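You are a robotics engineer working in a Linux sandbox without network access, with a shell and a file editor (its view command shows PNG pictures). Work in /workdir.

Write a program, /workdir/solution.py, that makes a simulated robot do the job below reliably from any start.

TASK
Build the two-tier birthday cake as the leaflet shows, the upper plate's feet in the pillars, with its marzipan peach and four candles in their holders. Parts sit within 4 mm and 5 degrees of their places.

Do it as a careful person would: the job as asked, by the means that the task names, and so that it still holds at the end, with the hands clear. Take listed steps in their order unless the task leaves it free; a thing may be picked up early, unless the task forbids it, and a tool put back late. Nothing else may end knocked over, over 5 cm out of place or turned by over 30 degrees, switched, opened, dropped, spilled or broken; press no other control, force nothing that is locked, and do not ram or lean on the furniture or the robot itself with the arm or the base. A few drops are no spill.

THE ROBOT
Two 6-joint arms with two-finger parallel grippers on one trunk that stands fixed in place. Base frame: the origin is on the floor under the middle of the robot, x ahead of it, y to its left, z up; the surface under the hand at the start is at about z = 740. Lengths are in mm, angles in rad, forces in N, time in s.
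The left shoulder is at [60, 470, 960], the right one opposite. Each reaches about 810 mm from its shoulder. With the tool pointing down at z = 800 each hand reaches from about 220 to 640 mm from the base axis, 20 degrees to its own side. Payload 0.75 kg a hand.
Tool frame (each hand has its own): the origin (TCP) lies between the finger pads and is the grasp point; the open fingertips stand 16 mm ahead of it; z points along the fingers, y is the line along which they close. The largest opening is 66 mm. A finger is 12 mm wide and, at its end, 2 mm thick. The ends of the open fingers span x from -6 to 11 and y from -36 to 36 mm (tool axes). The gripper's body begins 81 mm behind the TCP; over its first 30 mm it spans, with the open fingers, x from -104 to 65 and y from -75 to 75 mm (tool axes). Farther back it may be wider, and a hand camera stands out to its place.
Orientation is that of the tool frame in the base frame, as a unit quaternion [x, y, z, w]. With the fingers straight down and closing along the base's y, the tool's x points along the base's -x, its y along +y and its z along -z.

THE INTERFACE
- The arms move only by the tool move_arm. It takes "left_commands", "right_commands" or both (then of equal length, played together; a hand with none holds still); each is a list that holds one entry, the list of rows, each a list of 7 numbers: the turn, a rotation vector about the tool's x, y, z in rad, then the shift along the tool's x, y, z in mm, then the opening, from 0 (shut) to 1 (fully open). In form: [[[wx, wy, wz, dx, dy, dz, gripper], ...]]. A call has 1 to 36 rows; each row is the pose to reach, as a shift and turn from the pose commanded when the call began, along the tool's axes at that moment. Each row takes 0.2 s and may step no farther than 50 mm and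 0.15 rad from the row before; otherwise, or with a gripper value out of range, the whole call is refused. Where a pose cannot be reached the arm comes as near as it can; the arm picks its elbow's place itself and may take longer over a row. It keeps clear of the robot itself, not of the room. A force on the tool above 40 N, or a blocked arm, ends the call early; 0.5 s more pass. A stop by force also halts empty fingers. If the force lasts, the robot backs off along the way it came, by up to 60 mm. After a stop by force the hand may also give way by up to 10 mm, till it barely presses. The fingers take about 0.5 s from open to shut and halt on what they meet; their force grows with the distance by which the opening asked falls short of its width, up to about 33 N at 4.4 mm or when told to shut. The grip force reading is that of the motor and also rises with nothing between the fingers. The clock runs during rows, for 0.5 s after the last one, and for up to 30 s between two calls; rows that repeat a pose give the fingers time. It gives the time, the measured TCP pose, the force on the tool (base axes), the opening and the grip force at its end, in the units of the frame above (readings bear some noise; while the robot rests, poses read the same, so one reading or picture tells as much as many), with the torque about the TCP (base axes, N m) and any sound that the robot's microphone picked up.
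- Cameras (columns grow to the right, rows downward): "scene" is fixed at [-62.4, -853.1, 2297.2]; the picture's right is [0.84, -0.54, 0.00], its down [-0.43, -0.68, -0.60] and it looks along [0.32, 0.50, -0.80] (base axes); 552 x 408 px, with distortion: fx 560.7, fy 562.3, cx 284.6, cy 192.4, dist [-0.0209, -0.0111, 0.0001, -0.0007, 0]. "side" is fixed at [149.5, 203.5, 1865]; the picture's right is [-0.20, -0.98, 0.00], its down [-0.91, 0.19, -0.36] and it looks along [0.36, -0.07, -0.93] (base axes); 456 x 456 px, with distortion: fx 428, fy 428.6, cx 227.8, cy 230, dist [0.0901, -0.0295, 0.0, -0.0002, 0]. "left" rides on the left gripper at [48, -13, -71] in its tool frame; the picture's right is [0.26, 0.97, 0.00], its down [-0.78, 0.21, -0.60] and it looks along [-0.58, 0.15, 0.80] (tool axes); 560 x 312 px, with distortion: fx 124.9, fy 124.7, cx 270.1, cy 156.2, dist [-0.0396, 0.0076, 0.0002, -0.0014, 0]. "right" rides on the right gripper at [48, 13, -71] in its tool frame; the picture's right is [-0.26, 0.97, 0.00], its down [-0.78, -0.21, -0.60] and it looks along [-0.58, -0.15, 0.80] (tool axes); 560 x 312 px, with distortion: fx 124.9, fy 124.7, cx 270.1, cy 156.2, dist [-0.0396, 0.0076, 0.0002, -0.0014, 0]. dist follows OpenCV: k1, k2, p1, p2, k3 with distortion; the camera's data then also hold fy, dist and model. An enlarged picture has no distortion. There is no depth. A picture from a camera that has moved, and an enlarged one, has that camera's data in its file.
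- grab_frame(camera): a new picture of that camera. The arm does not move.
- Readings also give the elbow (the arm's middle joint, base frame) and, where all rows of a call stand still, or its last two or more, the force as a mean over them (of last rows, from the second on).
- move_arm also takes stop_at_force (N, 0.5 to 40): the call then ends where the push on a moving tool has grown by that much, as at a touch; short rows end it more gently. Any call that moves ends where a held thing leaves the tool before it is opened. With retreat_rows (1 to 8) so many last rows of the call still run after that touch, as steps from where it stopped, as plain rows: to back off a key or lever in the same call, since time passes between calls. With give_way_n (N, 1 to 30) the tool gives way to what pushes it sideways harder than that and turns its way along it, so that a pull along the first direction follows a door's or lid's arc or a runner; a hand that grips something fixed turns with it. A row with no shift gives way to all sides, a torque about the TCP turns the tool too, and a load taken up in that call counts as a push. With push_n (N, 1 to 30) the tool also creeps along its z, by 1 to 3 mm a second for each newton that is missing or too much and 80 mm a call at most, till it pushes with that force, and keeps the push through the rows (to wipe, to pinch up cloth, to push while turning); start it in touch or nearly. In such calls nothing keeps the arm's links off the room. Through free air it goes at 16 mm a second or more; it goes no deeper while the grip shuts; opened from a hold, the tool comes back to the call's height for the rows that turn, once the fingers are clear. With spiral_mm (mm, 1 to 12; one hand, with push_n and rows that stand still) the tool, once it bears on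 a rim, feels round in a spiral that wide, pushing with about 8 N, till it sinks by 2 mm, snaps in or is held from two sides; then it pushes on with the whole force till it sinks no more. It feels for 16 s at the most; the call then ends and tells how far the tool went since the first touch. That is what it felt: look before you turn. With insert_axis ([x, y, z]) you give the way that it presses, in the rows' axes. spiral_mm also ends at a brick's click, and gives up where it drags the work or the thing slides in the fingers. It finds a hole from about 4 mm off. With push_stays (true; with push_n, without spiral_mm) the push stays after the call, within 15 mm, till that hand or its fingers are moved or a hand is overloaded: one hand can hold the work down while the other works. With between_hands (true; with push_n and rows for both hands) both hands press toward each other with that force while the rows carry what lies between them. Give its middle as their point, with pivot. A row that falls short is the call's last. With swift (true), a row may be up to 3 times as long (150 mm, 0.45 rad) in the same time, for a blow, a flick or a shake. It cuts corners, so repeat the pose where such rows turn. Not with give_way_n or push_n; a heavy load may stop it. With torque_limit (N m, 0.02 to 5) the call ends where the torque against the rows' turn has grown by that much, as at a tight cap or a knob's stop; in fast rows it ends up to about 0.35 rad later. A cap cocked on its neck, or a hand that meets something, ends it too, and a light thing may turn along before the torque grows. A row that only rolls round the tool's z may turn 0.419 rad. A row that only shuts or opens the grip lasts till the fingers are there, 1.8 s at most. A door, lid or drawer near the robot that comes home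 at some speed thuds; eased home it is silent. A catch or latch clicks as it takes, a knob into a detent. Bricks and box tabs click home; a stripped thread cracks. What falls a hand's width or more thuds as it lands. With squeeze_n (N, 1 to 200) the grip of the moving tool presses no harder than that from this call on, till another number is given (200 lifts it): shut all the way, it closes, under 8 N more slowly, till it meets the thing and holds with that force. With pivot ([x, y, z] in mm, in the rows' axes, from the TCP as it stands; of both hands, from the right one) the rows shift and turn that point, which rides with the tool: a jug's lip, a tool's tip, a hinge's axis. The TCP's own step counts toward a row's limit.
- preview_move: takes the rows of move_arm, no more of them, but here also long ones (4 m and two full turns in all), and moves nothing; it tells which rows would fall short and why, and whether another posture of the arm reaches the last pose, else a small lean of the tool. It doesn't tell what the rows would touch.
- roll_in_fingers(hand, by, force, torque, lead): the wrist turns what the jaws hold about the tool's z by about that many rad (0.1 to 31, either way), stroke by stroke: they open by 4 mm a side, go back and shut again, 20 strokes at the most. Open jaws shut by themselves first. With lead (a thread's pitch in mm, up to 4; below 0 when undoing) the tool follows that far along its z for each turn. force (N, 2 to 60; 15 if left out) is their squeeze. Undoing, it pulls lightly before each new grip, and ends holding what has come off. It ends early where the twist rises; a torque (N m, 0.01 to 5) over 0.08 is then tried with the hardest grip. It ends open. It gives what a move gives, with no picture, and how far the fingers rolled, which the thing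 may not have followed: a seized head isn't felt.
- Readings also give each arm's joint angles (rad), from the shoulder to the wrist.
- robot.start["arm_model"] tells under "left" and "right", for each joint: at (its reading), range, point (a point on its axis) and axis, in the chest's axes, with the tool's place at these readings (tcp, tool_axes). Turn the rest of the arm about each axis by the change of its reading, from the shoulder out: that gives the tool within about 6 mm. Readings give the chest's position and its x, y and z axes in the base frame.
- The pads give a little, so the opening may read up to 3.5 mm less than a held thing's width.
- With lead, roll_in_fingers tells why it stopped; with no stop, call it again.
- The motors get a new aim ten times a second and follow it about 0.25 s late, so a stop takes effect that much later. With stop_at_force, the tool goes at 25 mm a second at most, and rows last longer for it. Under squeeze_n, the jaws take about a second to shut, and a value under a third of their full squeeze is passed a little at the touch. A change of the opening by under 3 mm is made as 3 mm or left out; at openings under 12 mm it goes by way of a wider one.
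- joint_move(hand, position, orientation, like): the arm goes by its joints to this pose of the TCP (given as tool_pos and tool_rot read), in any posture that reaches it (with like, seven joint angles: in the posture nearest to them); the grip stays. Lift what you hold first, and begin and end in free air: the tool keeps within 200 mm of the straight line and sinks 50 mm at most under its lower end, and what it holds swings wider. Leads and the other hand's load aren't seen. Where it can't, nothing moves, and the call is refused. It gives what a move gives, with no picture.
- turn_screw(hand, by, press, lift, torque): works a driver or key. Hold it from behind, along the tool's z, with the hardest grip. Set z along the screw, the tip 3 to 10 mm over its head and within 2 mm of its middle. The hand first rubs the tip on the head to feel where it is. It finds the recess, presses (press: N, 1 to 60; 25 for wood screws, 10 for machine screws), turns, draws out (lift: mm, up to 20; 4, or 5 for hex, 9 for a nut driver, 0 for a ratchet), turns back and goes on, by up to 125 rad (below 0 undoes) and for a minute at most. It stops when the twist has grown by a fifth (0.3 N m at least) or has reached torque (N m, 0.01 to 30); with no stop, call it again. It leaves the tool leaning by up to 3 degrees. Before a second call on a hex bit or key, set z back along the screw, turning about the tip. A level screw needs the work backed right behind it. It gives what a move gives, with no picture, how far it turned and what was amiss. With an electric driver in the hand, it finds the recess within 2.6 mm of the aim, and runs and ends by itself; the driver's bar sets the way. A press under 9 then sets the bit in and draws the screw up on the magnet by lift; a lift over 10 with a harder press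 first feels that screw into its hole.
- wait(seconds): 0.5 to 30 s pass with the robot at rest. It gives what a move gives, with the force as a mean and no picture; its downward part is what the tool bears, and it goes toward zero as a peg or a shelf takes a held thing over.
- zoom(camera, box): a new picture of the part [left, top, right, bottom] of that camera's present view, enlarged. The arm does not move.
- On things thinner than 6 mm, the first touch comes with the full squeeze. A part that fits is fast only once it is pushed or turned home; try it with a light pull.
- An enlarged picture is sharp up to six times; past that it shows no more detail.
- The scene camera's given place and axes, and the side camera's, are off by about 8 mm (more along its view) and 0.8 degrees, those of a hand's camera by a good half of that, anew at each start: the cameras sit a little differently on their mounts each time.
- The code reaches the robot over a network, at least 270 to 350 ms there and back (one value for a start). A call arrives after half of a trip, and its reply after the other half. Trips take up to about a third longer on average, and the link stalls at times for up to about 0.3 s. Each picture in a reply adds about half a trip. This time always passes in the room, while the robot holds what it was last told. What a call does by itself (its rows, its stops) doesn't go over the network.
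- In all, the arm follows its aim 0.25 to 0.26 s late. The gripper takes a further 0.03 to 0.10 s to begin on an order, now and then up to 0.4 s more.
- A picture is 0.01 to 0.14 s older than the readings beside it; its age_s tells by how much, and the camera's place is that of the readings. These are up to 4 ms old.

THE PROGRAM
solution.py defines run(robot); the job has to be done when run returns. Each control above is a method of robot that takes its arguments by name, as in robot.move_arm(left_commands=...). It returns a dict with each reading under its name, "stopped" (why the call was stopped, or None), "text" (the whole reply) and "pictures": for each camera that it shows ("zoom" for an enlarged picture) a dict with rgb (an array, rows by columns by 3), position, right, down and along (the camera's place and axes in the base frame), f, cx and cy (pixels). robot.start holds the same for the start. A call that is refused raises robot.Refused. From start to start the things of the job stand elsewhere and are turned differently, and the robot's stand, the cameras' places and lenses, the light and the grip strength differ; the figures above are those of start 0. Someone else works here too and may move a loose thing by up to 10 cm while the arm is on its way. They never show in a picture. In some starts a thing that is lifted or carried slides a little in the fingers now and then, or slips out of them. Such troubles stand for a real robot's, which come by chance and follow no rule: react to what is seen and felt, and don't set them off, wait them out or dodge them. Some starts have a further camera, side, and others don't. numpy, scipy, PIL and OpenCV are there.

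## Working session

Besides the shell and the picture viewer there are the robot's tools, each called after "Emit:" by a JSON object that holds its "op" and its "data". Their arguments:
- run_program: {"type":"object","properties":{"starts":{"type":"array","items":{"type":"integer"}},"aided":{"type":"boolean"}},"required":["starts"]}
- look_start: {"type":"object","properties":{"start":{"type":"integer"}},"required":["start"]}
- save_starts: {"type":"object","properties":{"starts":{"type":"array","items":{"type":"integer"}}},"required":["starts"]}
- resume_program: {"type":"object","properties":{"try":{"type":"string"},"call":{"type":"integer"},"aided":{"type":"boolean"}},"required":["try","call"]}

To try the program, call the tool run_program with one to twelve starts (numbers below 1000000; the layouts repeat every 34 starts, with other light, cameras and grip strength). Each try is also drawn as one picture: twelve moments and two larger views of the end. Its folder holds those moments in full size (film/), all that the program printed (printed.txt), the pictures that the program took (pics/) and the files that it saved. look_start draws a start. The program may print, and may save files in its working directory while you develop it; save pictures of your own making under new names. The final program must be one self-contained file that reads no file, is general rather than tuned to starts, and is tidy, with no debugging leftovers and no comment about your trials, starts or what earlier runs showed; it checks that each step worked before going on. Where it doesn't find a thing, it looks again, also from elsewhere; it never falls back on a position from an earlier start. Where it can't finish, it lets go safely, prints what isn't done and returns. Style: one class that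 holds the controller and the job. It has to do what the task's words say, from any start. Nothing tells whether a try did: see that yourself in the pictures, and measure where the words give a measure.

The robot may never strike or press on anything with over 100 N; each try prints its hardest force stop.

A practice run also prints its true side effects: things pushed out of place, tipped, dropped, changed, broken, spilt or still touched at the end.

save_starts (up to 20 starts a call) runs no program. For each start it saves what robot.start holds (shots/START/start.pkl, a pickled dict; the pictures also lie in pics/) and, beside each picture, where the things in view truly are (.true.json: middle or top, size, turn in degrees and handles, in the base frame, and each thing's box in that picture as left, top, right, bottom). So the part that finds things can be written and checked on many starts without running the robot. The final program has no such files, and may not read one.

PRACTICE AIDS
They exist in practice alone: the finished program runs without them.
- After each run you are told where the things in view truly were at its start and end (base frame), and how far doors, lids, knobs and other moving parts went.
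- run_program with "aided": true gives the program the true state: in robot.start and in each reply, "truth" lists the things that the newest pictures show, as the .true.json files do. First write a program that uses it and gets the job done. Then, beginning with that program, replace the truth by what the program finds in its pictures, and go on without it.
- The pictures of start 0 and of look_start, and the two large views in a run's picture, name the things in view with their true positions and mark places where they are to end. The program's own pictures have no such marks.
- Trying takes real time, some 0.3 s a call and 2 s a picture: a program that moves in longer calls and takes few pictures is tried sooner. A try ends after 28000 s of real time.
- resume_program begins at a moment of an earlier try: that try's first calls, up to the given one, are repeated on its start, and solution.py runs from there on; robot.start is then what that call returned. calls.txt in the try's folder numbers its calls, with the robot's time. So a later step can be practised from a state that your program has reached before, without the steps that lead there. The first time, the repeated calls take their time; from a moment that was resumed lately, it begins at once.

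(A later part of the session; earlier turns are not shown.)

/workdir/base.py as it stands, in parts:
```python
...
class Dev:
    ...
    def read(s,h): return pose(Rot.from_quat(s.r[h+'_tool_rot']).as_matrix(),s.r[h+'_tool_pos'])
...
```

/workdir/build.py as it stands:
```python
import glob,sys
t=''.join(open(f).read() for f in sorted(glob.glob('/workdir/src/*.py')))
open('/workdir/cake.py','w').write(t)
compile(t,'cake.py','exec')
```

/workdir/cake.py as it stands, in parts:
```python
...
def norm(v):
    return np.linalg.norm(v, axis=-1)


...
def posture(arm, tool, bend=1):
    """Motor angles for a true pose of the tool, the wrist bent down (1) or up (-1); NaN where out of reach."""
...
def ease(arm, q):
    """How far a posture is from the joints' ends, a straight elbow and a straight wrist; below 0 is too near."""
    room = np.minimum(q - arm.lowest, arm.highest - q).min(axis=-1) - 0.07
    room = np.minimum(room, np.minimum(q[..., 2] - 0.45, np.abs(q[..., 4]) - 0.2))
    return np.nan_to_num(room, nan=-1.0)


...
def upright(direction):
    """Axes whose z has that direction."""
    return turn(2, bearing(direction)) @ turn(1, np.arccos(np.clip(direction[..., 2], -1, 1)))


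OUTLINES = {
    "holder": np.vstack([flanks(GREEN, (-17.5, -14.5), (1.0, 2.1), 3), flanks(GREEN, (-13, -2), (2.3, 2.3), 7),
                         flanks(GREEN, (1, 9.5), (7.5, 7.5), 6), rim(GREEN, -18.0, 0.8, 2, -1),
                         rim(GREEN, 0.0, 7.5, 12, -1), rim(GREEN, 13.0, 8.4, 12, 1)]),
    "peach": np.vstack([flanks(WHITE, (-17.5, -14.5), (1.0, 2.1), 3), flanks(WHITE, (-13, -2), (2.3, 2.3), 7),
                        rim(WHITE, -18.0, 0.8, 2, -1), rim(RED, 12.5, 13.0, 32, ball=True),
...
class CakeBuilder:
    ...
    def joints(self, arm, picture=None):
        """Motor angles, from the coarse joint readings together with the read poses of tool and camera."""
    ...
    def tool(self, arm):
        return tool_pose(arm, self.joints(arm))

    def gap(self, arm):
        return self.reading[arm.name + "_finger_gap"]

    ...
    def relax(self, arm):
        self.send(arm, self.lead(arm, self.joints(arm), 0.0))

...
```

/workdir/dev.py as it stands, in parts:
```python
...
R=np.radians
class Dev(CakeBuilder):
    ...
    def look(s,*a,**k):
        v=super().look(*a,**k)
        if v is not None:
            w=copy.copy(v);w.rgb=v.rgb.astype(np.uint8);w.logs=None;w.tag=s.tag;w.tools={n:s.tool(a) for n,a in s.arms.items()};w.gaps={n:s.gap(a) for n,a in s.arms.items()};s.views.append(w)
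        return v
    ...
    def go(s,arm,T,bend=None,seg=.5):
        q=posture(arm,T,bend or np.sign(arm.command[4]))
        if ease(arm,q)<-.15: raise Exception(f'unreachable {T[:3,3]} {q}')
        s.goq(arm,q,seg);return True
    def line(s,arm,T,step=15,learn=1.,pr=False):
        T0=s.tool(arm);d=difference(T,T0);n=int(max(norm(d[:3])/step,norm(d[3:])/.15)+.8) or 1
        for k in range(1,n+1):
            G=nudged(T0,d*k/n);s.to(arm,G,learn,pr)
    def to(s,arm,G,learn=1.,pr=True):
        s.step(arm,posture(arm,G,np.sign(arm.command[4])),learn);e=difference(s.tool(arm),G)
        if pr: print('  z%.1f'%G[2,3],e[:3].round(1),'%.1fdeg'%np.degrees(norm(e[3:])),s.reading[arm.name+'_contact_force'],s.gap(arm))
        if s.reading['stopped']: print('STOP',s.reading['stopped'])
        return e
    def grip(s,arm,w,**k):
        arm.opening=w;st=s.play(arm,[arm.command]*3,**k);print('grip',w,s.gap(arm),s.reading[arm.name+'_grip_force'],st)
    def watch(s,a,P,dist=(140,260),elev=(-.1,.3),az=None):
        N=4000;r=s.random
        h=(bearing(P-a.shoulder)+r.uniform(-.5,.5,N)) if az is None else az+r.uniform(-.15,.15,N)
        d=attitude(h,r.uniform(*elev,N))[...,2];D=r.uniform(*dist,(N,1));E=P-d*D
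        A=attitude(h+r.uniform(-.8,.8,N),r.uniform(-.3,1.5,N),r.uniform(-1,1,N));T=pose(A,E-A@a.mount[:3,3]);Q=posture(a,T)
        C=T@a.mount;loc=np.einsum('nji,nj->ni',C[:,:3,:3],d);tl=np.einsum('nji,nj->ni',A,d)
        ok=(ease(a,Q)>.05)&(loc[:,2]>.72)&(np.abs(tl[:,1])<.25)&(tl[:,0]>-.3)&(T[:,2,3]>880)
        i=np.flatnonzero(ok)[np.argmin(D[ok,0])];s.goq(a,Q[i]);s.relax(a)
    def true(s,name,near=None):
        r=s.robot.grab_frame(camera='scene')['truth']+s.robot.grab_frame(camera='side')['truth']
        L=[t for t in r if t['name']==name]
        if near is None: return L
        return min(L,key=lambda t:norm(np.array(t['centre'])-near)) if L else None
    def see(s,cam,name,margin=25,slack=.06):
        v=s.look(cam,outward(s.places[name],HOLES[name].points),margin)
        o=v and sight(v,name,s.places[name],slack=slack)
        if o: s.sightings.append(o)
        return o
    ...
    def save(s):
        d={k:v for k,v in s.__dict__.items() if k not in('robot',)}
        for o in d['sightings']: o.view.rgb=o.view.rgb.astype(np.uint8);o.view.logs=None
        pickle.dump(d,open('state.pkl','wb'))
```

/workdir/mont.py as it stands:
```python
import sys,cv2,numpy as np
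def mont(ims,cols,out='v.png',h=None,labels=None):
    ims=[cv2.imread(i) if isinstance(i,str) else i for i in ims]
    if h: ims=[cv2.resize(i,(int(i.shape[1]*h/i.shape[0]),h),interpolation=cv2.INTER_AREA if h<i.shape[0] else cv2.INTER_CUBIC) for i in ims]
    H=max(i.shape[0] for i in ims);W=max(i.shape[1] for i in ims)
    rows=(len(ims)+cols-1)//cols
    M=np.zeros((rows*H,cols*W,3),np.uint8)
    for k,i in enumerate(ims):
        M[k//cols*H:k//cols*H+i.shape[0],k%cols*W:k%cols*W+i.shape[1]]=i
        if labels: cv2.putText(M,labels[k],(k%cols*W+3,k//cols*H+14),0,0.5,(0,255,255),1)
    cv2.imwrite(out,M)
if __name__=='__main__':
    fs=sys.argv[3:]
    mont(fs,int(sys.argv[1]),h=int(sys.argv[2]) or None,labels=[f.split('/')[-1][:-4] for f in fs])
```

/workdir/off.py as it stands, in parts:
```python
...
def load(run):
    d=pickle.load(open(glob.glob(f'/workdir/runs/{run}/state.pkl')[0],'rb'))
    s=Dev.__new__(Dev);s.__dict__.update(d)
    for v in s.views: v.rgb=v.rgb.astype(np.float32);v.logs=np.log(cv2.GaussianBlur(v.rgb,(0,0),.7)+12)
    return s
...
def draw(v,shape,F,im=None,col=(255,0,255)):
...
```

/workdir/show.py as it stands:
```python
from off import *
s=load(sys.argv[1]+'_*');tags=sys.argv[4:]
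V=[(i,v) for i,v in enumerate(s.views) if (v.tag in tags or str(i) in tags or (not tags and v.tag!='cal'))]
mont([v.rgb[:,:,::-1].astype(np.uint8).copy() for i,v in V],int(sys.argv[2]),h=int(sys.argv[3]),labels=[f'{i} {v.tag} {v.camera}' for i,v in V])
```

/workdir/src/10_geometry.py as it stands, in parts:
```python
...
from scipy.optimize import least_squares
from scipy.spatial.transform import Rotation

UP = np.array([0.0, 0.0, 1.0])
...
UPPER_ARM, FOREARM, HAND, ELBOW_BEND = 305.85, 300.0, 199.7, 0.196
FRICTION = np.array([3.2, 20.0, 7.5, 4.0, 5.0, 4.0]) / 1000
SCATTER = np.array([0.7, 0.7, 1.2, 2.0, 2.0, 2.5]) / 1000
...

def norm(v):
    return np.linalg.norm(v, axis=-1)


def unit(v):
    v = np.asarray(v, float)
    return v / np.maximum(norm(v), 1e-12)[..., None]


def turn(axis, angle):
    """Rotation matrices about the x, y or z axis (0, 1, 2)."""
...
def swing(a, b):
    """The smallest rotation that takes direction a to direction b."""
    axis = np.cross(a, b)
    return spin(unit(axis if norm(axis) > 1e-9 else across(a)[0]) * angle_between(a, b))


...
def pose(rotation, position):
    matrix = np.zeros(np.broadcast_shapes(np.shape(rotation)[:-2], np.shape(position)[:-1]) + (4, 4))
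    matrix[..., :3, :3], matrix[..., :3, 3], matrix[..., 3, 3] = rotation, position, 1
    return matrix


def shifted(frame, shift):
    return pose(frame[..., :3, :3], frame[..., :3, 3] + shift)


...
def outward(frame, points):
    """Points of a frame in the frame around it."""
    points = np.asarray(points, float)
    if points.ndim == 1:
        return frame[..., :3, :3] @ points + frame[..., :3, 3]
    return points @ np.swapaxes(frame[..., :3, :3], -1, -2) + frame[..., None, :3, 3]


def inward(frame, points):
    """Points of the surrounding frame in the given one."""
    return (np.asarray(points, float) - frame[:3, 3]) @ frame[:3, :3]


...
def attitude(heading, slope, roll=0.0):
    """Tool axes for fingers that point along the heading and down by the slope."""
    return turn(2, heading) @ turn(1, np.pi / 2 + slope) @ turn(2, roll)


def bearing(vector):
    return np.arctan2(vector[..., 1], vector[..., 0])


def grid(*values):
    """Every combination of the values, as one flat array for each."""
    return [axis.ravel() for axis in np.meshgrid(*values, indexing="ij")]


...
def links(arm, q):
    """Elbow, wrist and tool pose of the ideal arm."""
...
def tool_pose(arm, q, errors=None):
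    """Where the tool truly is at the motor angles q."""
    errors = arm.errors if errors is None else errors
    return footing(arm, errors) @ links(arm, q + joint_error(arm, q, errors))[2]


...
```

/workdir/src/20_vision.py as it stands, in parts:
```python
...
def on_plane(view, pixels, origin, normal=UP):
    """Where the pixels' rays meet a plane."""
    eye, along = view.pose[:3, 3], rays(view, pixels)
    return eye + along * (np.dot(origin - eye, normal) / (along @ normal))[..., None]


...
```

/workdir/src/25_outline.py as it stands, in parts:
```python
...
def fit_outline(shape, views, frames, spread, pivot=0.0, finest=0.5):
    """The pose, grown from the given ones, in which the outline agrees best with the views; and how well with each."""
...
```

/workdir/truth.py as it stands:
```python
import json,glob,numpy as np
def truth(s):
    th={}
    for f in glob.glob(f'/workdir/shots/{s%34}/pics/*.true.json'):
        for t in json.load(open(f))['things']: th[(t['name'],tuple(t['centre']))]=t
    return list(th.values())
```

View /workdir/v.png

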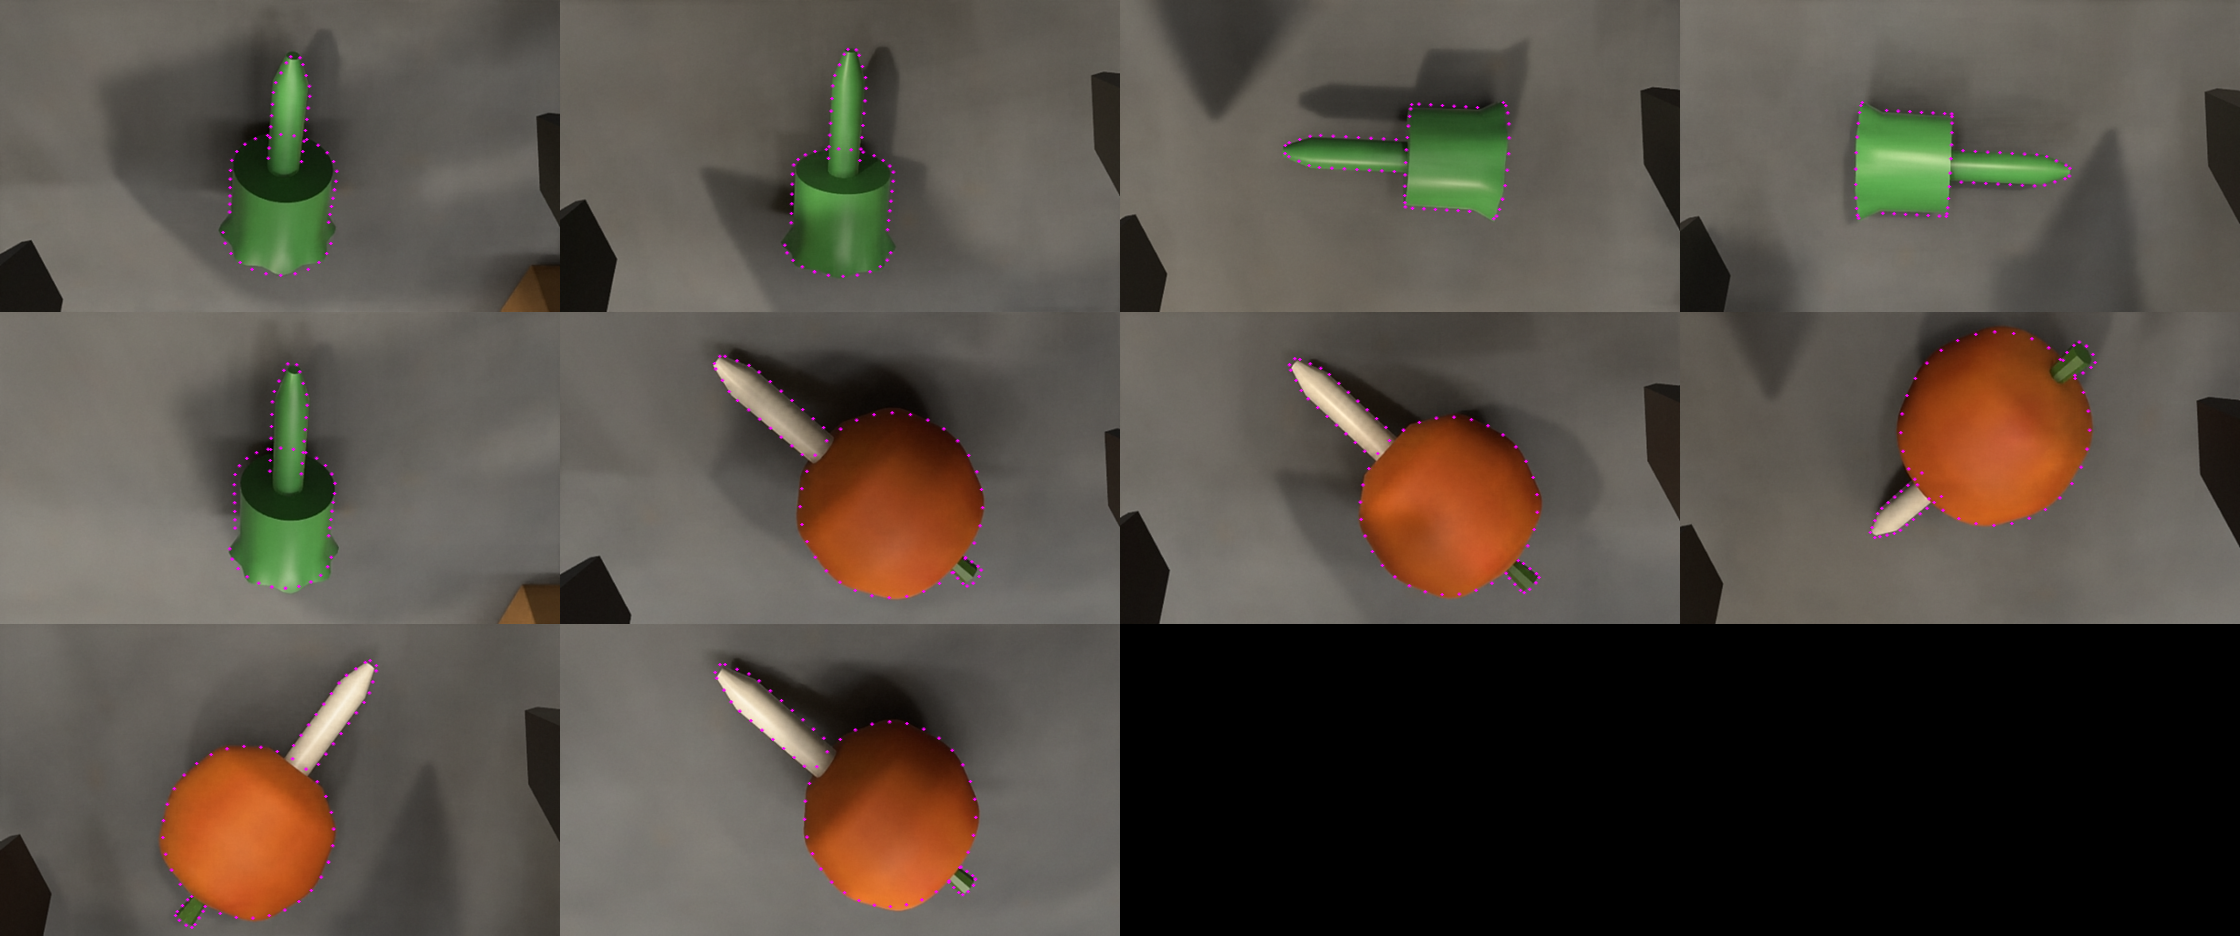

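```bash
cd /workdir
cat > t2.py <<'EOF'
from off import *
s=load('016_*');print([(i,o.view.camera,o.name) for i,o in enumerate(s.sightings)][:8])
import pickle
ims=[]
for k in (1,2,3,5,7,9,12,20,27):
    ims.append(f'shots/{k}/pics/000_scene.png')
mont(ims,3,h=480,labels=[i.split('/')[1] for i in ims])
EOF
python3 t2.py; ls shots/1/pics
```

```text
[(0, 'scene', 'small cake'), (1, 'scene', 'large cake'), (2, 'side', 'small cake'), (3, 'side', 'large cake'), (4, 'left', 'large cake'), (5, 'left', 'large cake'), (6, 'left', 'large cake'), (7, 'left', 'large cake')]
000_left.json
000_left.png
000_left.true.json
000_right.json
000_right.png
000_right.true.json
000_scene.json
000_scene.png
000_scene.true.json
000_side.json
000_side.png
000_side.true.json
```

View /workdir/v.png

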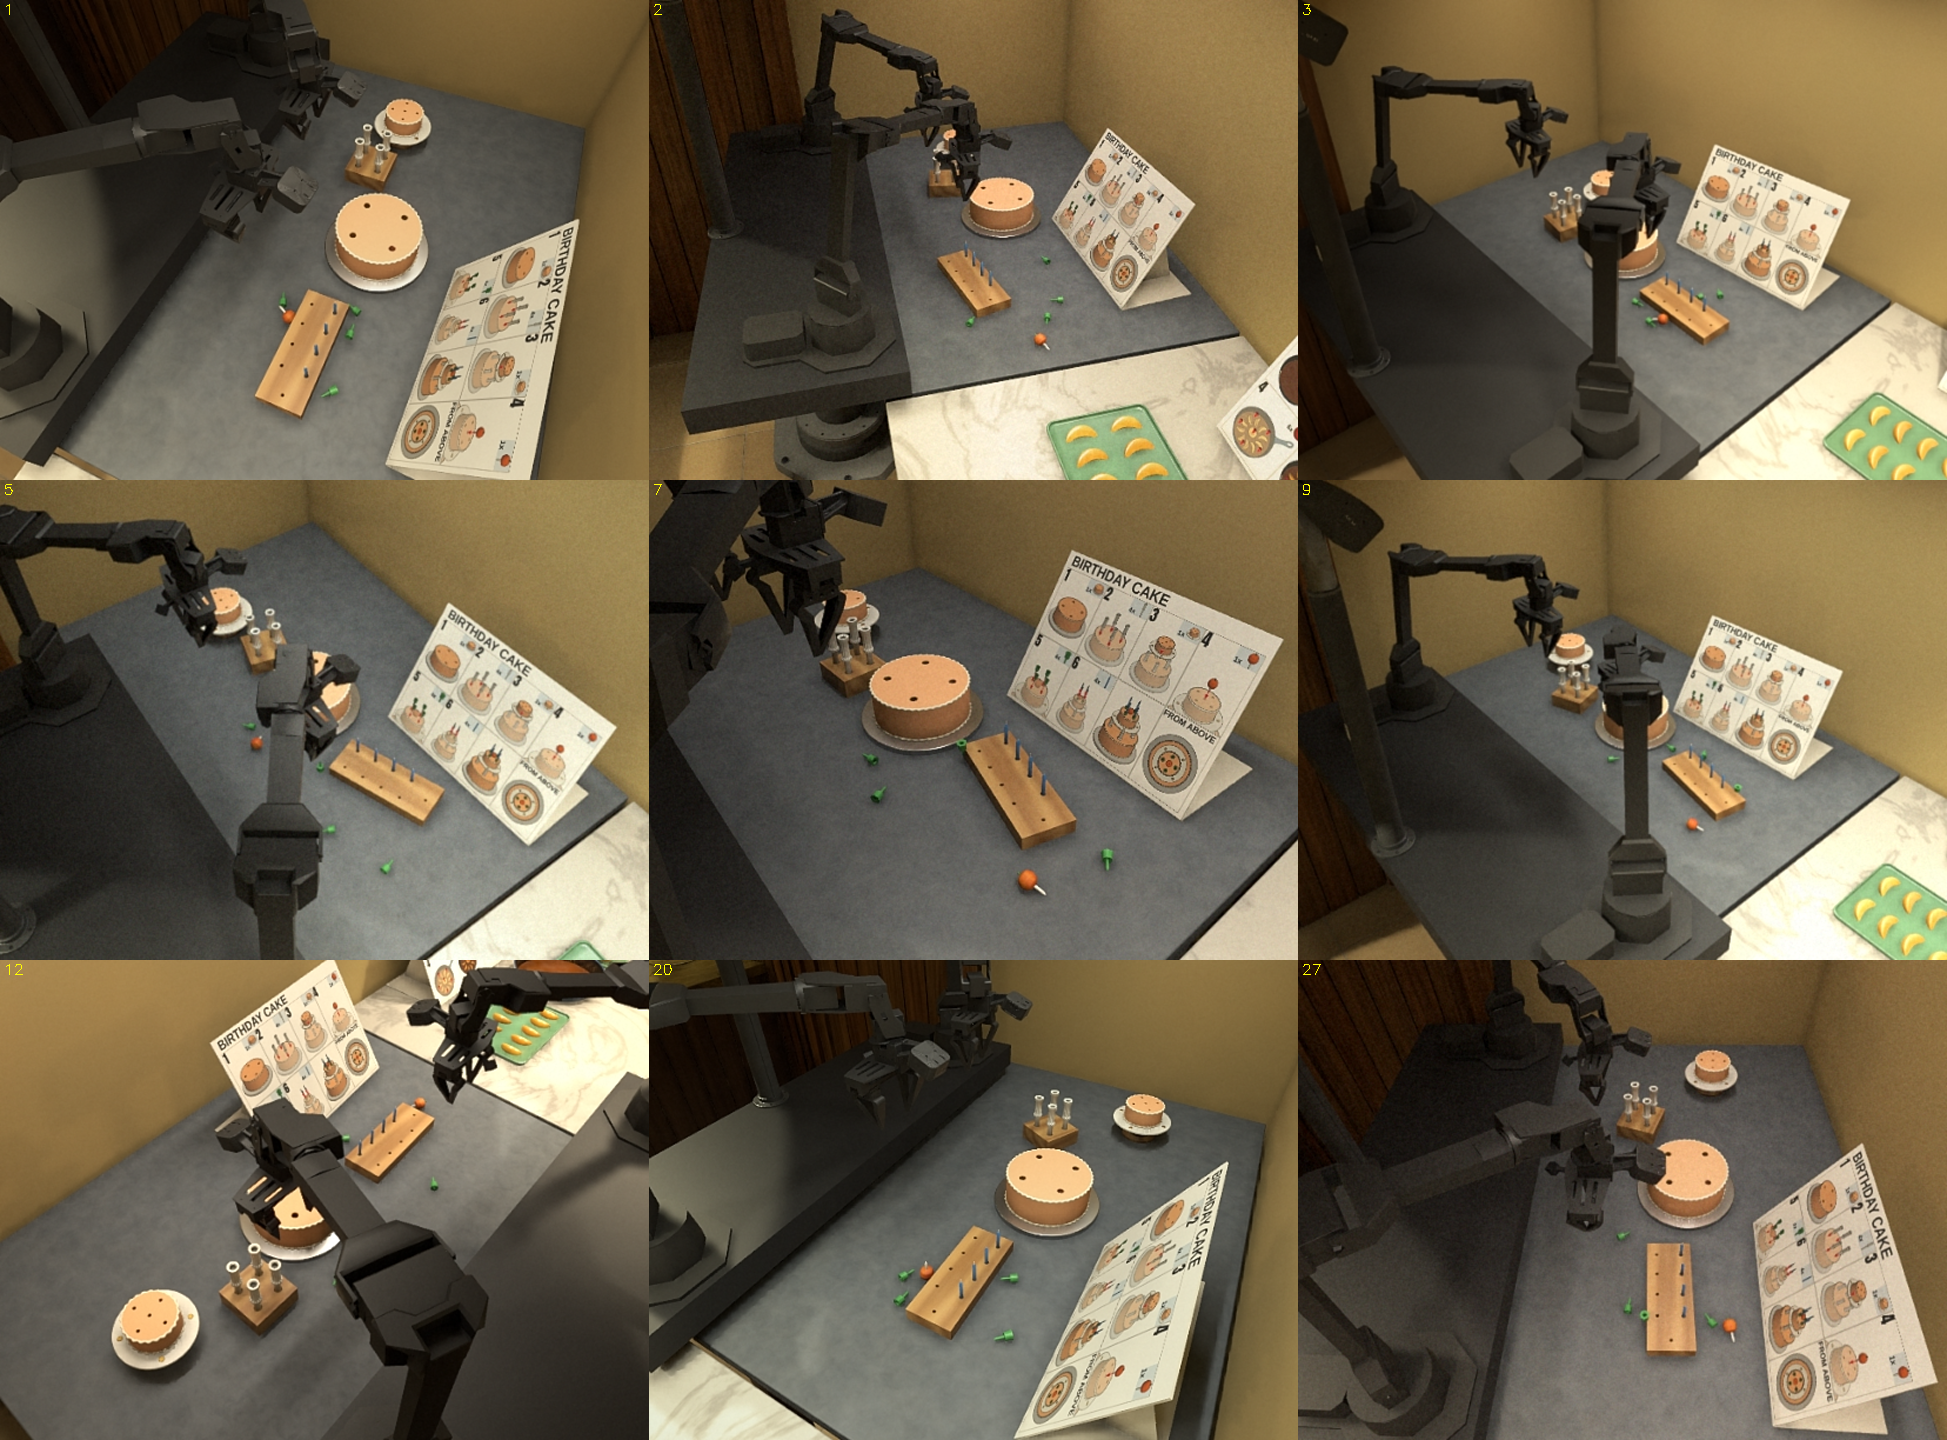

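```bash
cd /workdir && cat > t2.py <<'EOF'
from truth import *
for s in range(34):
    T=truth(s);B=[t for t in T if t['name']=='candle block'];C=[t for t in T if t['name']=='birthday candle']
    if B: c=np.array(B[0]['centre'][:2]);y=np.radians(B[0]['yaw'])
    else:
        y=np.radians(C[0]['yaw']);u=np.array([np.cos(y),np.sin(y)]);c=np.mean([t['centre'][:2] for t in C],0)+20.5*u-25*np.array([-u[1],u[0]])
    u=np.array([np.cos(y),np.sin(y)]);v=np.array([-u[1],u[0]]);o=[]
    for t in T:
        if t['name'] in('candle holder','marzipan peach'):
            d=np.array(t['centre'][:2])-c;g=np.linalg.norm(np.maximum(np.abs([d@u,d@v])-[115,45],0))
            if g<22 or t['tilt'] not in(90,71): o.append(f"{t['name'][-6:]} g{g:.0f} z{t['centre'][2]-740:.0f} t{t['tilt']}")
    print(s,sum(t['name']=='candle holder' for t in T),'; '.join(o))
EOF
python3 t2.py
```

```text
0 4 
1 4 holder g9 z8 t90; holder g21 z8 t90;  peach g21 z15 t111
2 4 holder g20 z8 t90
3 4 holder g17 z7 t90; holder g21 z7 t90
4 4 holder g10 z8 t90; holder g11 z8 t90
5 4 holder g22 z15 t180
6 4  peach g56 z14 t94
7 4 holder g3 z23 t5
8 4 
9 4 holder g4 z23 t5
10 4  peach g156 z21 t158
11 4 holder g20 z8 t90
12 4 
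13 4 
14 4 holder g16 z8 t90
15 4 holder g3 z23 t4
16 4 holder g16 z8 t90
17 4 holder g21 z8 t90; holder g16 z8 t90
18 4 holder g9 z8 t90;  peach g144 z13 t93
19 4 
20 4  peach g20 z21 t180
21 4  peach g23 z21 t158
22 4  peach g14 z9 t71
23 4 holder g21 z8 t90;  peach g117 z17 t120
24 4 holder g21 z7 t90; holder g11 z8 t90
25 4 holder g15 z8 t90; holder g10 z8 t90;  peach g126 z15 t111
26 4 holder g8 z8 t90
27 4 holder g3 z23 t5
28 4  peach g13 z21 t0
29 4 holder g8 z7 t90
30 4 holder g20 z7 t90
31 4 holder g13 z8 t90;  peach g157 z21 t180
32 4 
33 4 
```

```bash
cd /workdir
cat > src/30_solids.py <<'EOF'

# ---------------------------------------------------------------- solids

def box(x, y, z):
    return Record(pose=pose(np.eye(3), np.mean([x, y, z], axis=1)), half=np.ptp([x, y, z], axis=1) / 2)


def drum(radius, z):
    return Record(pose=pose(np.eye(3), np.mean(z) * UP), half=np.array([radius, np.ptp(z) / 2]))


def placed(frame, solids):
    return [Record(pose=frame @ solid.pose, half=solid.half) for solid in solids]


def distance_from(solid, points):
    local = np.abs(inward(solid.pose, points))
    if len(solid.half) == 2:
        local = np.stack([np.hypot(local[..., 0], local[..., 1]), local[..., 2]], axis=-1)
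    beyond = local - solid.half
    return norm(np.maximum(beyond, 0)) + np.minimum(beyond.max(axis=-1), 0)


def finger_points(gap):
    """Points on the fingers, in the tool frame."""
    z, along_x, along_y, side = grid([FINGERTIP, 11, 6, 0, -7, -15, -24, -36, -52, -66], [0, 0.5, 1], [0, 1], [-1, 1])
    low = np.interp(z, [-60, -52, FINGERTIP], [-20, -27, -1.7])
    high = np.interp(z, [-60, -52, -36, FINGERTIP], [20, 28, 19, 8.3])
    thickness = np.where(along_y, np.minimum(1.2 + 0.46 * (FINGERTIP - z), 27.5), 0.087 * (FINGERTIP - z))
    return np.c_[low + along_x * (high - low), side * (gap / 2 + thickness), z]


def hand_points(gap):
    """Points on the fingers, their rail, the two camera housings and the wrist."""
    housing = [[x, y, z] for x, z in ((-100, -96), (-114, -120), (-75, -140), (-60, -115), (-80, -105), (-38, -95))
               for y in (-25, 0, 25)]
    return np.vstack([finger_points(gap), housing,
                      np.transpose(grid([-20, 20], np.linspace(-76, 76, 9), [-73, -103])),
                      np.transpose(grid([42, 63], [-21, 0, 21], [-71, -92])),
                      np.transpose(grid([-35, 35], [-30, 0, 30], [-135, -165, -200, -230]))])


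def arm_solids(arm, q):
    """The arm as an obstacle to the other one."""
    elbow, wrist, _ = links(arm, q)
    hand = [box((-28, 28), (-55, 55), (-73, FINGERTIP)), box((-25, 25), (-76, 76), (-103, -60)),
            box((-114, 63), (-25, 25), (-140, -71)), box((-35, 35), (-30, 30), (-230, -100))]
    return (placed(tool_pose(arm, q), hand) + placed(pose(upright(unit(wrist - elbow)), elbow), [drum(40, (0, FOREARM))]))


def clearance(arm, q, gap, solids, load=None):
    """For each posture, how far the arm and its load stay from the solids and the hand from its own forearm."""
    elbow, wrist, _ = links(arm, q)
    tools = tool_pose(arm, q)
    points = hand_points(gap)
    radii = 0.04 * (FINGERTIP - points[:, 2])
    if load is not None:
        points, radii = np.vstack([points, load[:, :3]]), np.r_[radii, load[:, 3]]
    forearm = wrist[:, None] + np.linspace(0, 1, 7)[:, None] * (elbow - wrist)[:, None]
    wings = outward(tools, [[-114, 0, -120], [-75, 0, -140], [0, 76, -103], [0, -76, -103]])
    room = np.minimum(norm(wings[:, :, None] - forearm[:, None, 1:]).min(axis=(1, 2)) - 45, AMPLE)
    groups = [(outward(tools, points[part]), radii[part]) for part in (points[:, 2] > -60, points[:, 2] <= -60)]
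    for cloud, sizes in groups + [(forearm, 36.0)]:
        middle = cloud.mean(axis=1)
        extent = np.max(norm(cloud[:1] - middle[:1, None]) + sizes, initial=0)
        for solid in solids:
            near = distance_from(solid, middle) - extent < np.where(room > -4, room, -np.inf)
            room[near] = np.minimum(room[near], (distance_from(solid, cloud[near]) - sizes).min(axis=1))
    return room


def route(arm, start, goal, room_at, random):
    """Postures that lead from start to goal in straight joint moves with room to spare; None if none is found."""
    ends = room_at(np.array([start, goal]))

    def clear(q):
        spare = [end - 2 + 0.1 * norm((q - fixed) * LEVERS) for end, fixed in zip(ends, (start, goal))]
        return room_at(q) >= np.minimum(np.minimum(*spare), AMPLE - 5)

    for wander in (0.15, 0.3, 0.6):
        nodes = start + np.clip(random.uniform(-0.5, 1.5, (120, 1)), 0, 1) * (goal - start)
        nodes += wander * random.uniform(0.1, 1, (120, 1)) * (random.normal(size=(120, 6)) - [0, 1.5, 0.5, 0, 0, 0])
        nodes = np.clip(nodes, arm.lowest + 0.1, arm.highest - 0.1)
        nodes = np.vstack([start, goal, nodes[clear(nodes)]])
        lengths = norm((nodes[:, None] - nodes) * LEVERS) + 50
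        tried = set()
        for _ in range(150):
            before = dijkstra(lengths, indices=1, return_predecessors=True)[1]
            if before[0] < 0:
                break
            path = [0]
            while path[-1] != 1:
                path.append(before[path[-1]])
            for a, b in set(zip(path, path[1:])) - tried:
                tried.add((a, b))
                if not clear(np.linspace(nodes[a], nodes[b], int(lengths[a, b] / 12))).all():
                    lengths[a, b] = lengths[b, a] = 0
                    break
            else:
                return nodes[path]
    return None

EOF
python3 - <<'EOF'
p='/workdir/src/10_geometry.py';t=open(p).read()
t=t.replace("from scipy.spatial.transform","from scipy.sparse.csgraph import dijkstra\nfrom scipy.spatial.transform")
t=t.replace("FRICTION = np","""FINGERTIP, PAD_MIDDLE, WIDEST = 15.3, 3.3, 66.0
LEVERS = np.array([600.0, 600.0, 450.0, 200.0, 220.0, 120.0])  # how far a turn of each joint moves the hand
AMPLE = 25.0  # more room than this is not reckoned
FRICTION = np""",1)
t=t.replace("""def norm(v):
    return np.linalg.norm(v, axis=-1)""","""def norm(v):
    return np.sqrt(np.einsum("...i,...i", v, v))""")
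open(p,'w').write(t)
EOF
python3 build.py; cat > solution.py <<'EOF'
import sys,os; sys.path.insert(0,'/workdir')
from dev import *
def run(robot):
    s=Dev(robot,'026_start13');a=s.L;b=s.R
    def at(P,h,sl,e,ro=0): A=attitude(R(h),R(sl),R(ro));return pose(A,np.array(P)-A@[3.3,0,15.3-e])
    def tr(n,P): t=s.true(n,P);print(t and (t['centre'],t['tilt'],t['foot_top_z']),s.reading['right_grip_force'],s.gap(b))
    def pick(T,w,**k):
        s.grip(b,w);s.go(b,shifted(T,[0,0,110]));s.go(b,shifted(T,[0,0,30]));s.line(b,T);s.to(b,T);s.relax(b);s.grip(b,0,**k);s.line(b,shifted(T,[0,0,30]));s.go(b,shifted(T,[0,0,220]))
    def pics(P,m=25): return [s.look('left',P,m),s.look('right',P,m)]
    try:
        S=np.array([581,26.4,920]);s.places['small cake']=pose(turn(2,R(-91)),S)
        s.watch(a,S+[0,0,15],elev=(.45,.55));o=s.see('left','small cake');print(o.pose[:3,3],np.degrees(bearing(o.pose[:3,0])));s.sightings.pop()
        H=on_plane(o.view,o.pixels,S);print(H);H=H[np.argmin(H[:,0])]
        s.tag='h'
        # holder lies with its spike toward the robot: turn it round on the table
        T=at([464.9,-390.6,747.8],2.3,90,5);pick(T,27,squeeze_n=200)
        T=at([400,-400,748.5],-160,90,5);s.go(b,shifted(T,[0,0,40]));s.line(b,T);s.relax(b);s.grip(b,27);s.line(b,shifted(T,[0,0,30]));tr('candle holder',T[:3,3])
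        T=at([400,-400,747.8],20,55,2.6);pick(T,27)
        T=at(H+[0,0,34],45,35,2.6);s.go(b,shifted(T,[0,0,50]));s.line(b,T,25);V=pics(H+[0,0,22])
        f,sc=fit_outline(OUTLINES['holder'],V,pose(np.eye(3),H+[0,0,27.5]),[3,3,3,.15,.15,.15],6.5);print(f[:3,3]-H,f[:3,2],sc)
        G=np.linalg.inv(f)@s.tool(b);A=swing(f[:3,2],UP)@f[:3,:3]
        for z in (24,20,15,9): s.to(b,pose(A,H+[0,0,z])@G)
        pics(H+[0,0,10]);s.relax(b);s.grip(b,26);pics(H+[0,0,10]);s.line(b,shifted(s.tool(b),[-20,-20,30]));tr('candle holder',H)
        s.go(b,at([480,-120,1000],35,35,5))
        s.tag='c';C=np.array([569,-140.6,790]);T=at(C,35,35,5);s.grip(b,40);s.go(b,shifted(T,[-25,-20,25]));s.look('right',C,35);s.go(b,shifted(at(C,0,45,5),[-30,0,25]));s.look('right',C,35)
        pick(T,20);T=at([380,-100,744.5],20,55,.5);s.go(b,shifted(T,[0,0,100]));s.go(b,shifted(T,[0,0,20]));s.look('right',outward(s.tool(b),[0,0,20]),40);s.line(b,T,10,pr=1);s.relax(b);s.grip(b,20);s.line(b,shifted(T,[0,0,30]));s.look('right',[390,-96,743],40);tr('birthday candle',T[:3,3]);robot.wait(seconds=10);s.look('right',[390,-96,743],40);tr('birthday candle',T[:3,3])
        robot.wait(seconds=.5)
    finally: s.save()
EOF
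```

```text
(no output)
```

Emit:
{"op": "resume_program", "data": {"try": "026_start13", "call": 554, "aided": true}}

```text
start 13: the program crashed; ended at 848 s after 68 calls; force stops 0; side effects: pc holder is still touched; picture: runs/027_start13/film.png
truly, at the start (base frame, mm): cake pillar middle [533.0, 293.0, 803.0], turned -102.0 degrees; cake pillar middle [523.0, 244.0, 803.0], turned -102.0 degrees; cake pillar middle [582.0, 282.0, 803.0], turned -102.0 degrees; cake pillar middle [572.0, 233.0, 803.0], turned -102.0 degrees; small cake middle [599.0, 428.0, 804.0], turned -91.0 degrees; candle holder middle [643.0, -231.0, 748.0], turned 145.0 degrees; birthday candle middle [569.0, -138.0, 776.0], turned -92.0 degrees; candle holder middle [527.0, -414.0, 748.0], turned 98.0 degrees; birthday candle middle [567.0, -183.0, 776.0], turned -92.0 degrees; candle holder middle [562.0, -422.0, 748.0], turned 116.0 degrees; birthday candle middle [565.0, -228.0, 776.0], turned -92.0 degrees; candle holder middle [457.0, -389.0, 748.0], turned 93.0 degrees; birthday candle middle [564.0, -273.0, 776.0], turned -92.0 degrees; marzipan peach middle [386.0, -246.0, 749.0], turned 137.0 degrees; large cake middle [579.0, 30.0, 781.0], turned -90.0 degrees; pillar block middle [552.0, 263.0, 760.0], turned -102.0 degrees
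truly, at the end (base frame, mm): cake pillar middle [623.0, -14.0, 815.0], turned -97.0 degrees; cake pillar middle [624.0, 71.0, 815.0], turned -95.0 degrees; cake pillar middle [539.0, 72.0, 815.0], turned -97.0 degrees; cake pillar middle [538.0, -13.0, 815.0], turned -90.0 degrees; small cake middle [581.0, 29.0, 891.0], turned -91.0 degrees; candle holder middle [643.0, -231.0, 748.0], turned 145.0 degrees; birthday candle middle [569.0, -138.0, 776.0], turned -92.0 degrees; candle holder middle [527.0, -414.0, 748.0], turned 98.0 degrees; birthday candle middle [567.0, -183.0, 776.0], turned -92.0 degrees; candle holder middle [562.0, -422.0, 748.0], turned 116.0 degrees; birthday candle middle [565.0, -228.0, 776.0], turned -92.0 degrees; candle holder middle [568.0, -130.0, 1025.0], turned -48.0 degrees; birthday candle middle [564.0, -273.0, 776.0], turned -92.0 degrees; marzipan peach middle [386.0, -246.0, 749.0], turned 137.0 degrees; large cake middle [580.0, 29.0, 781.0], turned -91.0 degrees; pillar block middle [552.0, 262.0, 760.0], turned -101.0 degrees
[582.08  25.67 920.  ] -91.52653214954393
[[581.19  -5.56 920.  ]
 [613.55  24.61 920.  ]
 [583.03  56.77 920.  ]
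 [550.96  26.37 920.  ]
 [582.23  25.56 920.  ]]
grip 27 26.9 0.1 None
  z758.1 [1.9 0.5 1.5] 0.6deg [2.9, 2.7, -6.5] 26.9
grip 0 14.1 21.7 None
grip 27 27.2 0.2 None
([412.0, -397.0, 747.0], 90, [737.0, 757.0]) 0.1 27.2
grip 27 27.2 0.0 None
  z760.1 [-0.3  0.4 -0.4] 0.2deg [7.0, 2.6, -4.2] 27.2
grip 0 13.4 22.0 None
Traceback (most recent call last):
  File "solution.py", line 19, in run
    T=at(H+[0,0,34],45,35,2.6);s.go(b,shifted(T,[0,0,50]));s.line(b,T,25);V=pics(H+[0,0,22])
                               ~~~~^^^^^^^^^^^^^^^^^^^^^^^
  File "/workdir/dev.py", line 26, in go
    s.goq(arm,q,seg);return True
    ~~~~~^^^^^^^^^^^
  File "/workdir/dev.py", line 21, in goq
    s.send(arm,s.lead(arm,x,np.clip((x-s.joints(arm))/SCATTER,-1,1)))
    ~~~~~~^^^^^^^^^^^^^^^^^^^^^^^^^^^^^^^^^^^^^^^^^^^^^^^^^^^^^^^^^^^
  File "/workdir/cake.py", line 628, in send
    self.reading = self.robot.joint_move(hand=arm.name, position=frame[:3, 3].tolist(),
                   ~~~~~~~~~~~~~~~~~~~~~^^^^^^^^^^^^^^^^^^^^^^^^^^^^^^^^^^^^^^^^^^^^^^^
Refused: it found no way there; nothing moved
```

```bash
cd /workdir && python3 show.py 027 4 280; tail -1 runs/027*/calls.txt
```

```text
621 847.0 s joint_move
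```

View /workdir/v.png

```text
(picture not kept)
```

```bash
cd /workdir && cat > t1.py <<'EOF'
from off import *
from scipy.spatial.distance import cdist
s=load('027_*');a,b=s.L,s.R
A=attitude(R(45),R(35));T=pose(A,np.array([551,26.4,1004])-A@[3.3,0,12.7]);q=posture(b,T);q0=s.joints(b);print(q0,q,ease(b,q))
n=int(np.abs(q-q0).max()/.5)+1;print(n)
Q=np.linspace(q0,q,9);print(clearance(b,Q,14,arm_solids(a,s.joints(a))))
print([round(cdist(outward(tool_pose(b,x),hand_points(14)),outward(s.tool(a),hand_points(60))).min()) for x in Q]);print(s.tool(a))
EOF
python3 t1.py
```

```text
[ 0.59  0.3   1.48  0.04  0.5  -0.1 ] [ 0.81  0.64  1.05 -0.04  0.47  0.04] 0.2686609892269879
1
[25.   25.   25.   25.   25.   25.   25.   20.82  0.73]
[152, 133, 115, 97, 80, 63, 45, 30, 15]
[[ -0.72  -0.08   0.69 555.17]
 [ -0.38   0.87  -0.3   91.63]
 [ -0.58  -0.48  -0.66 989.73]
 [  0.     0.     0.     1.  ]]
```

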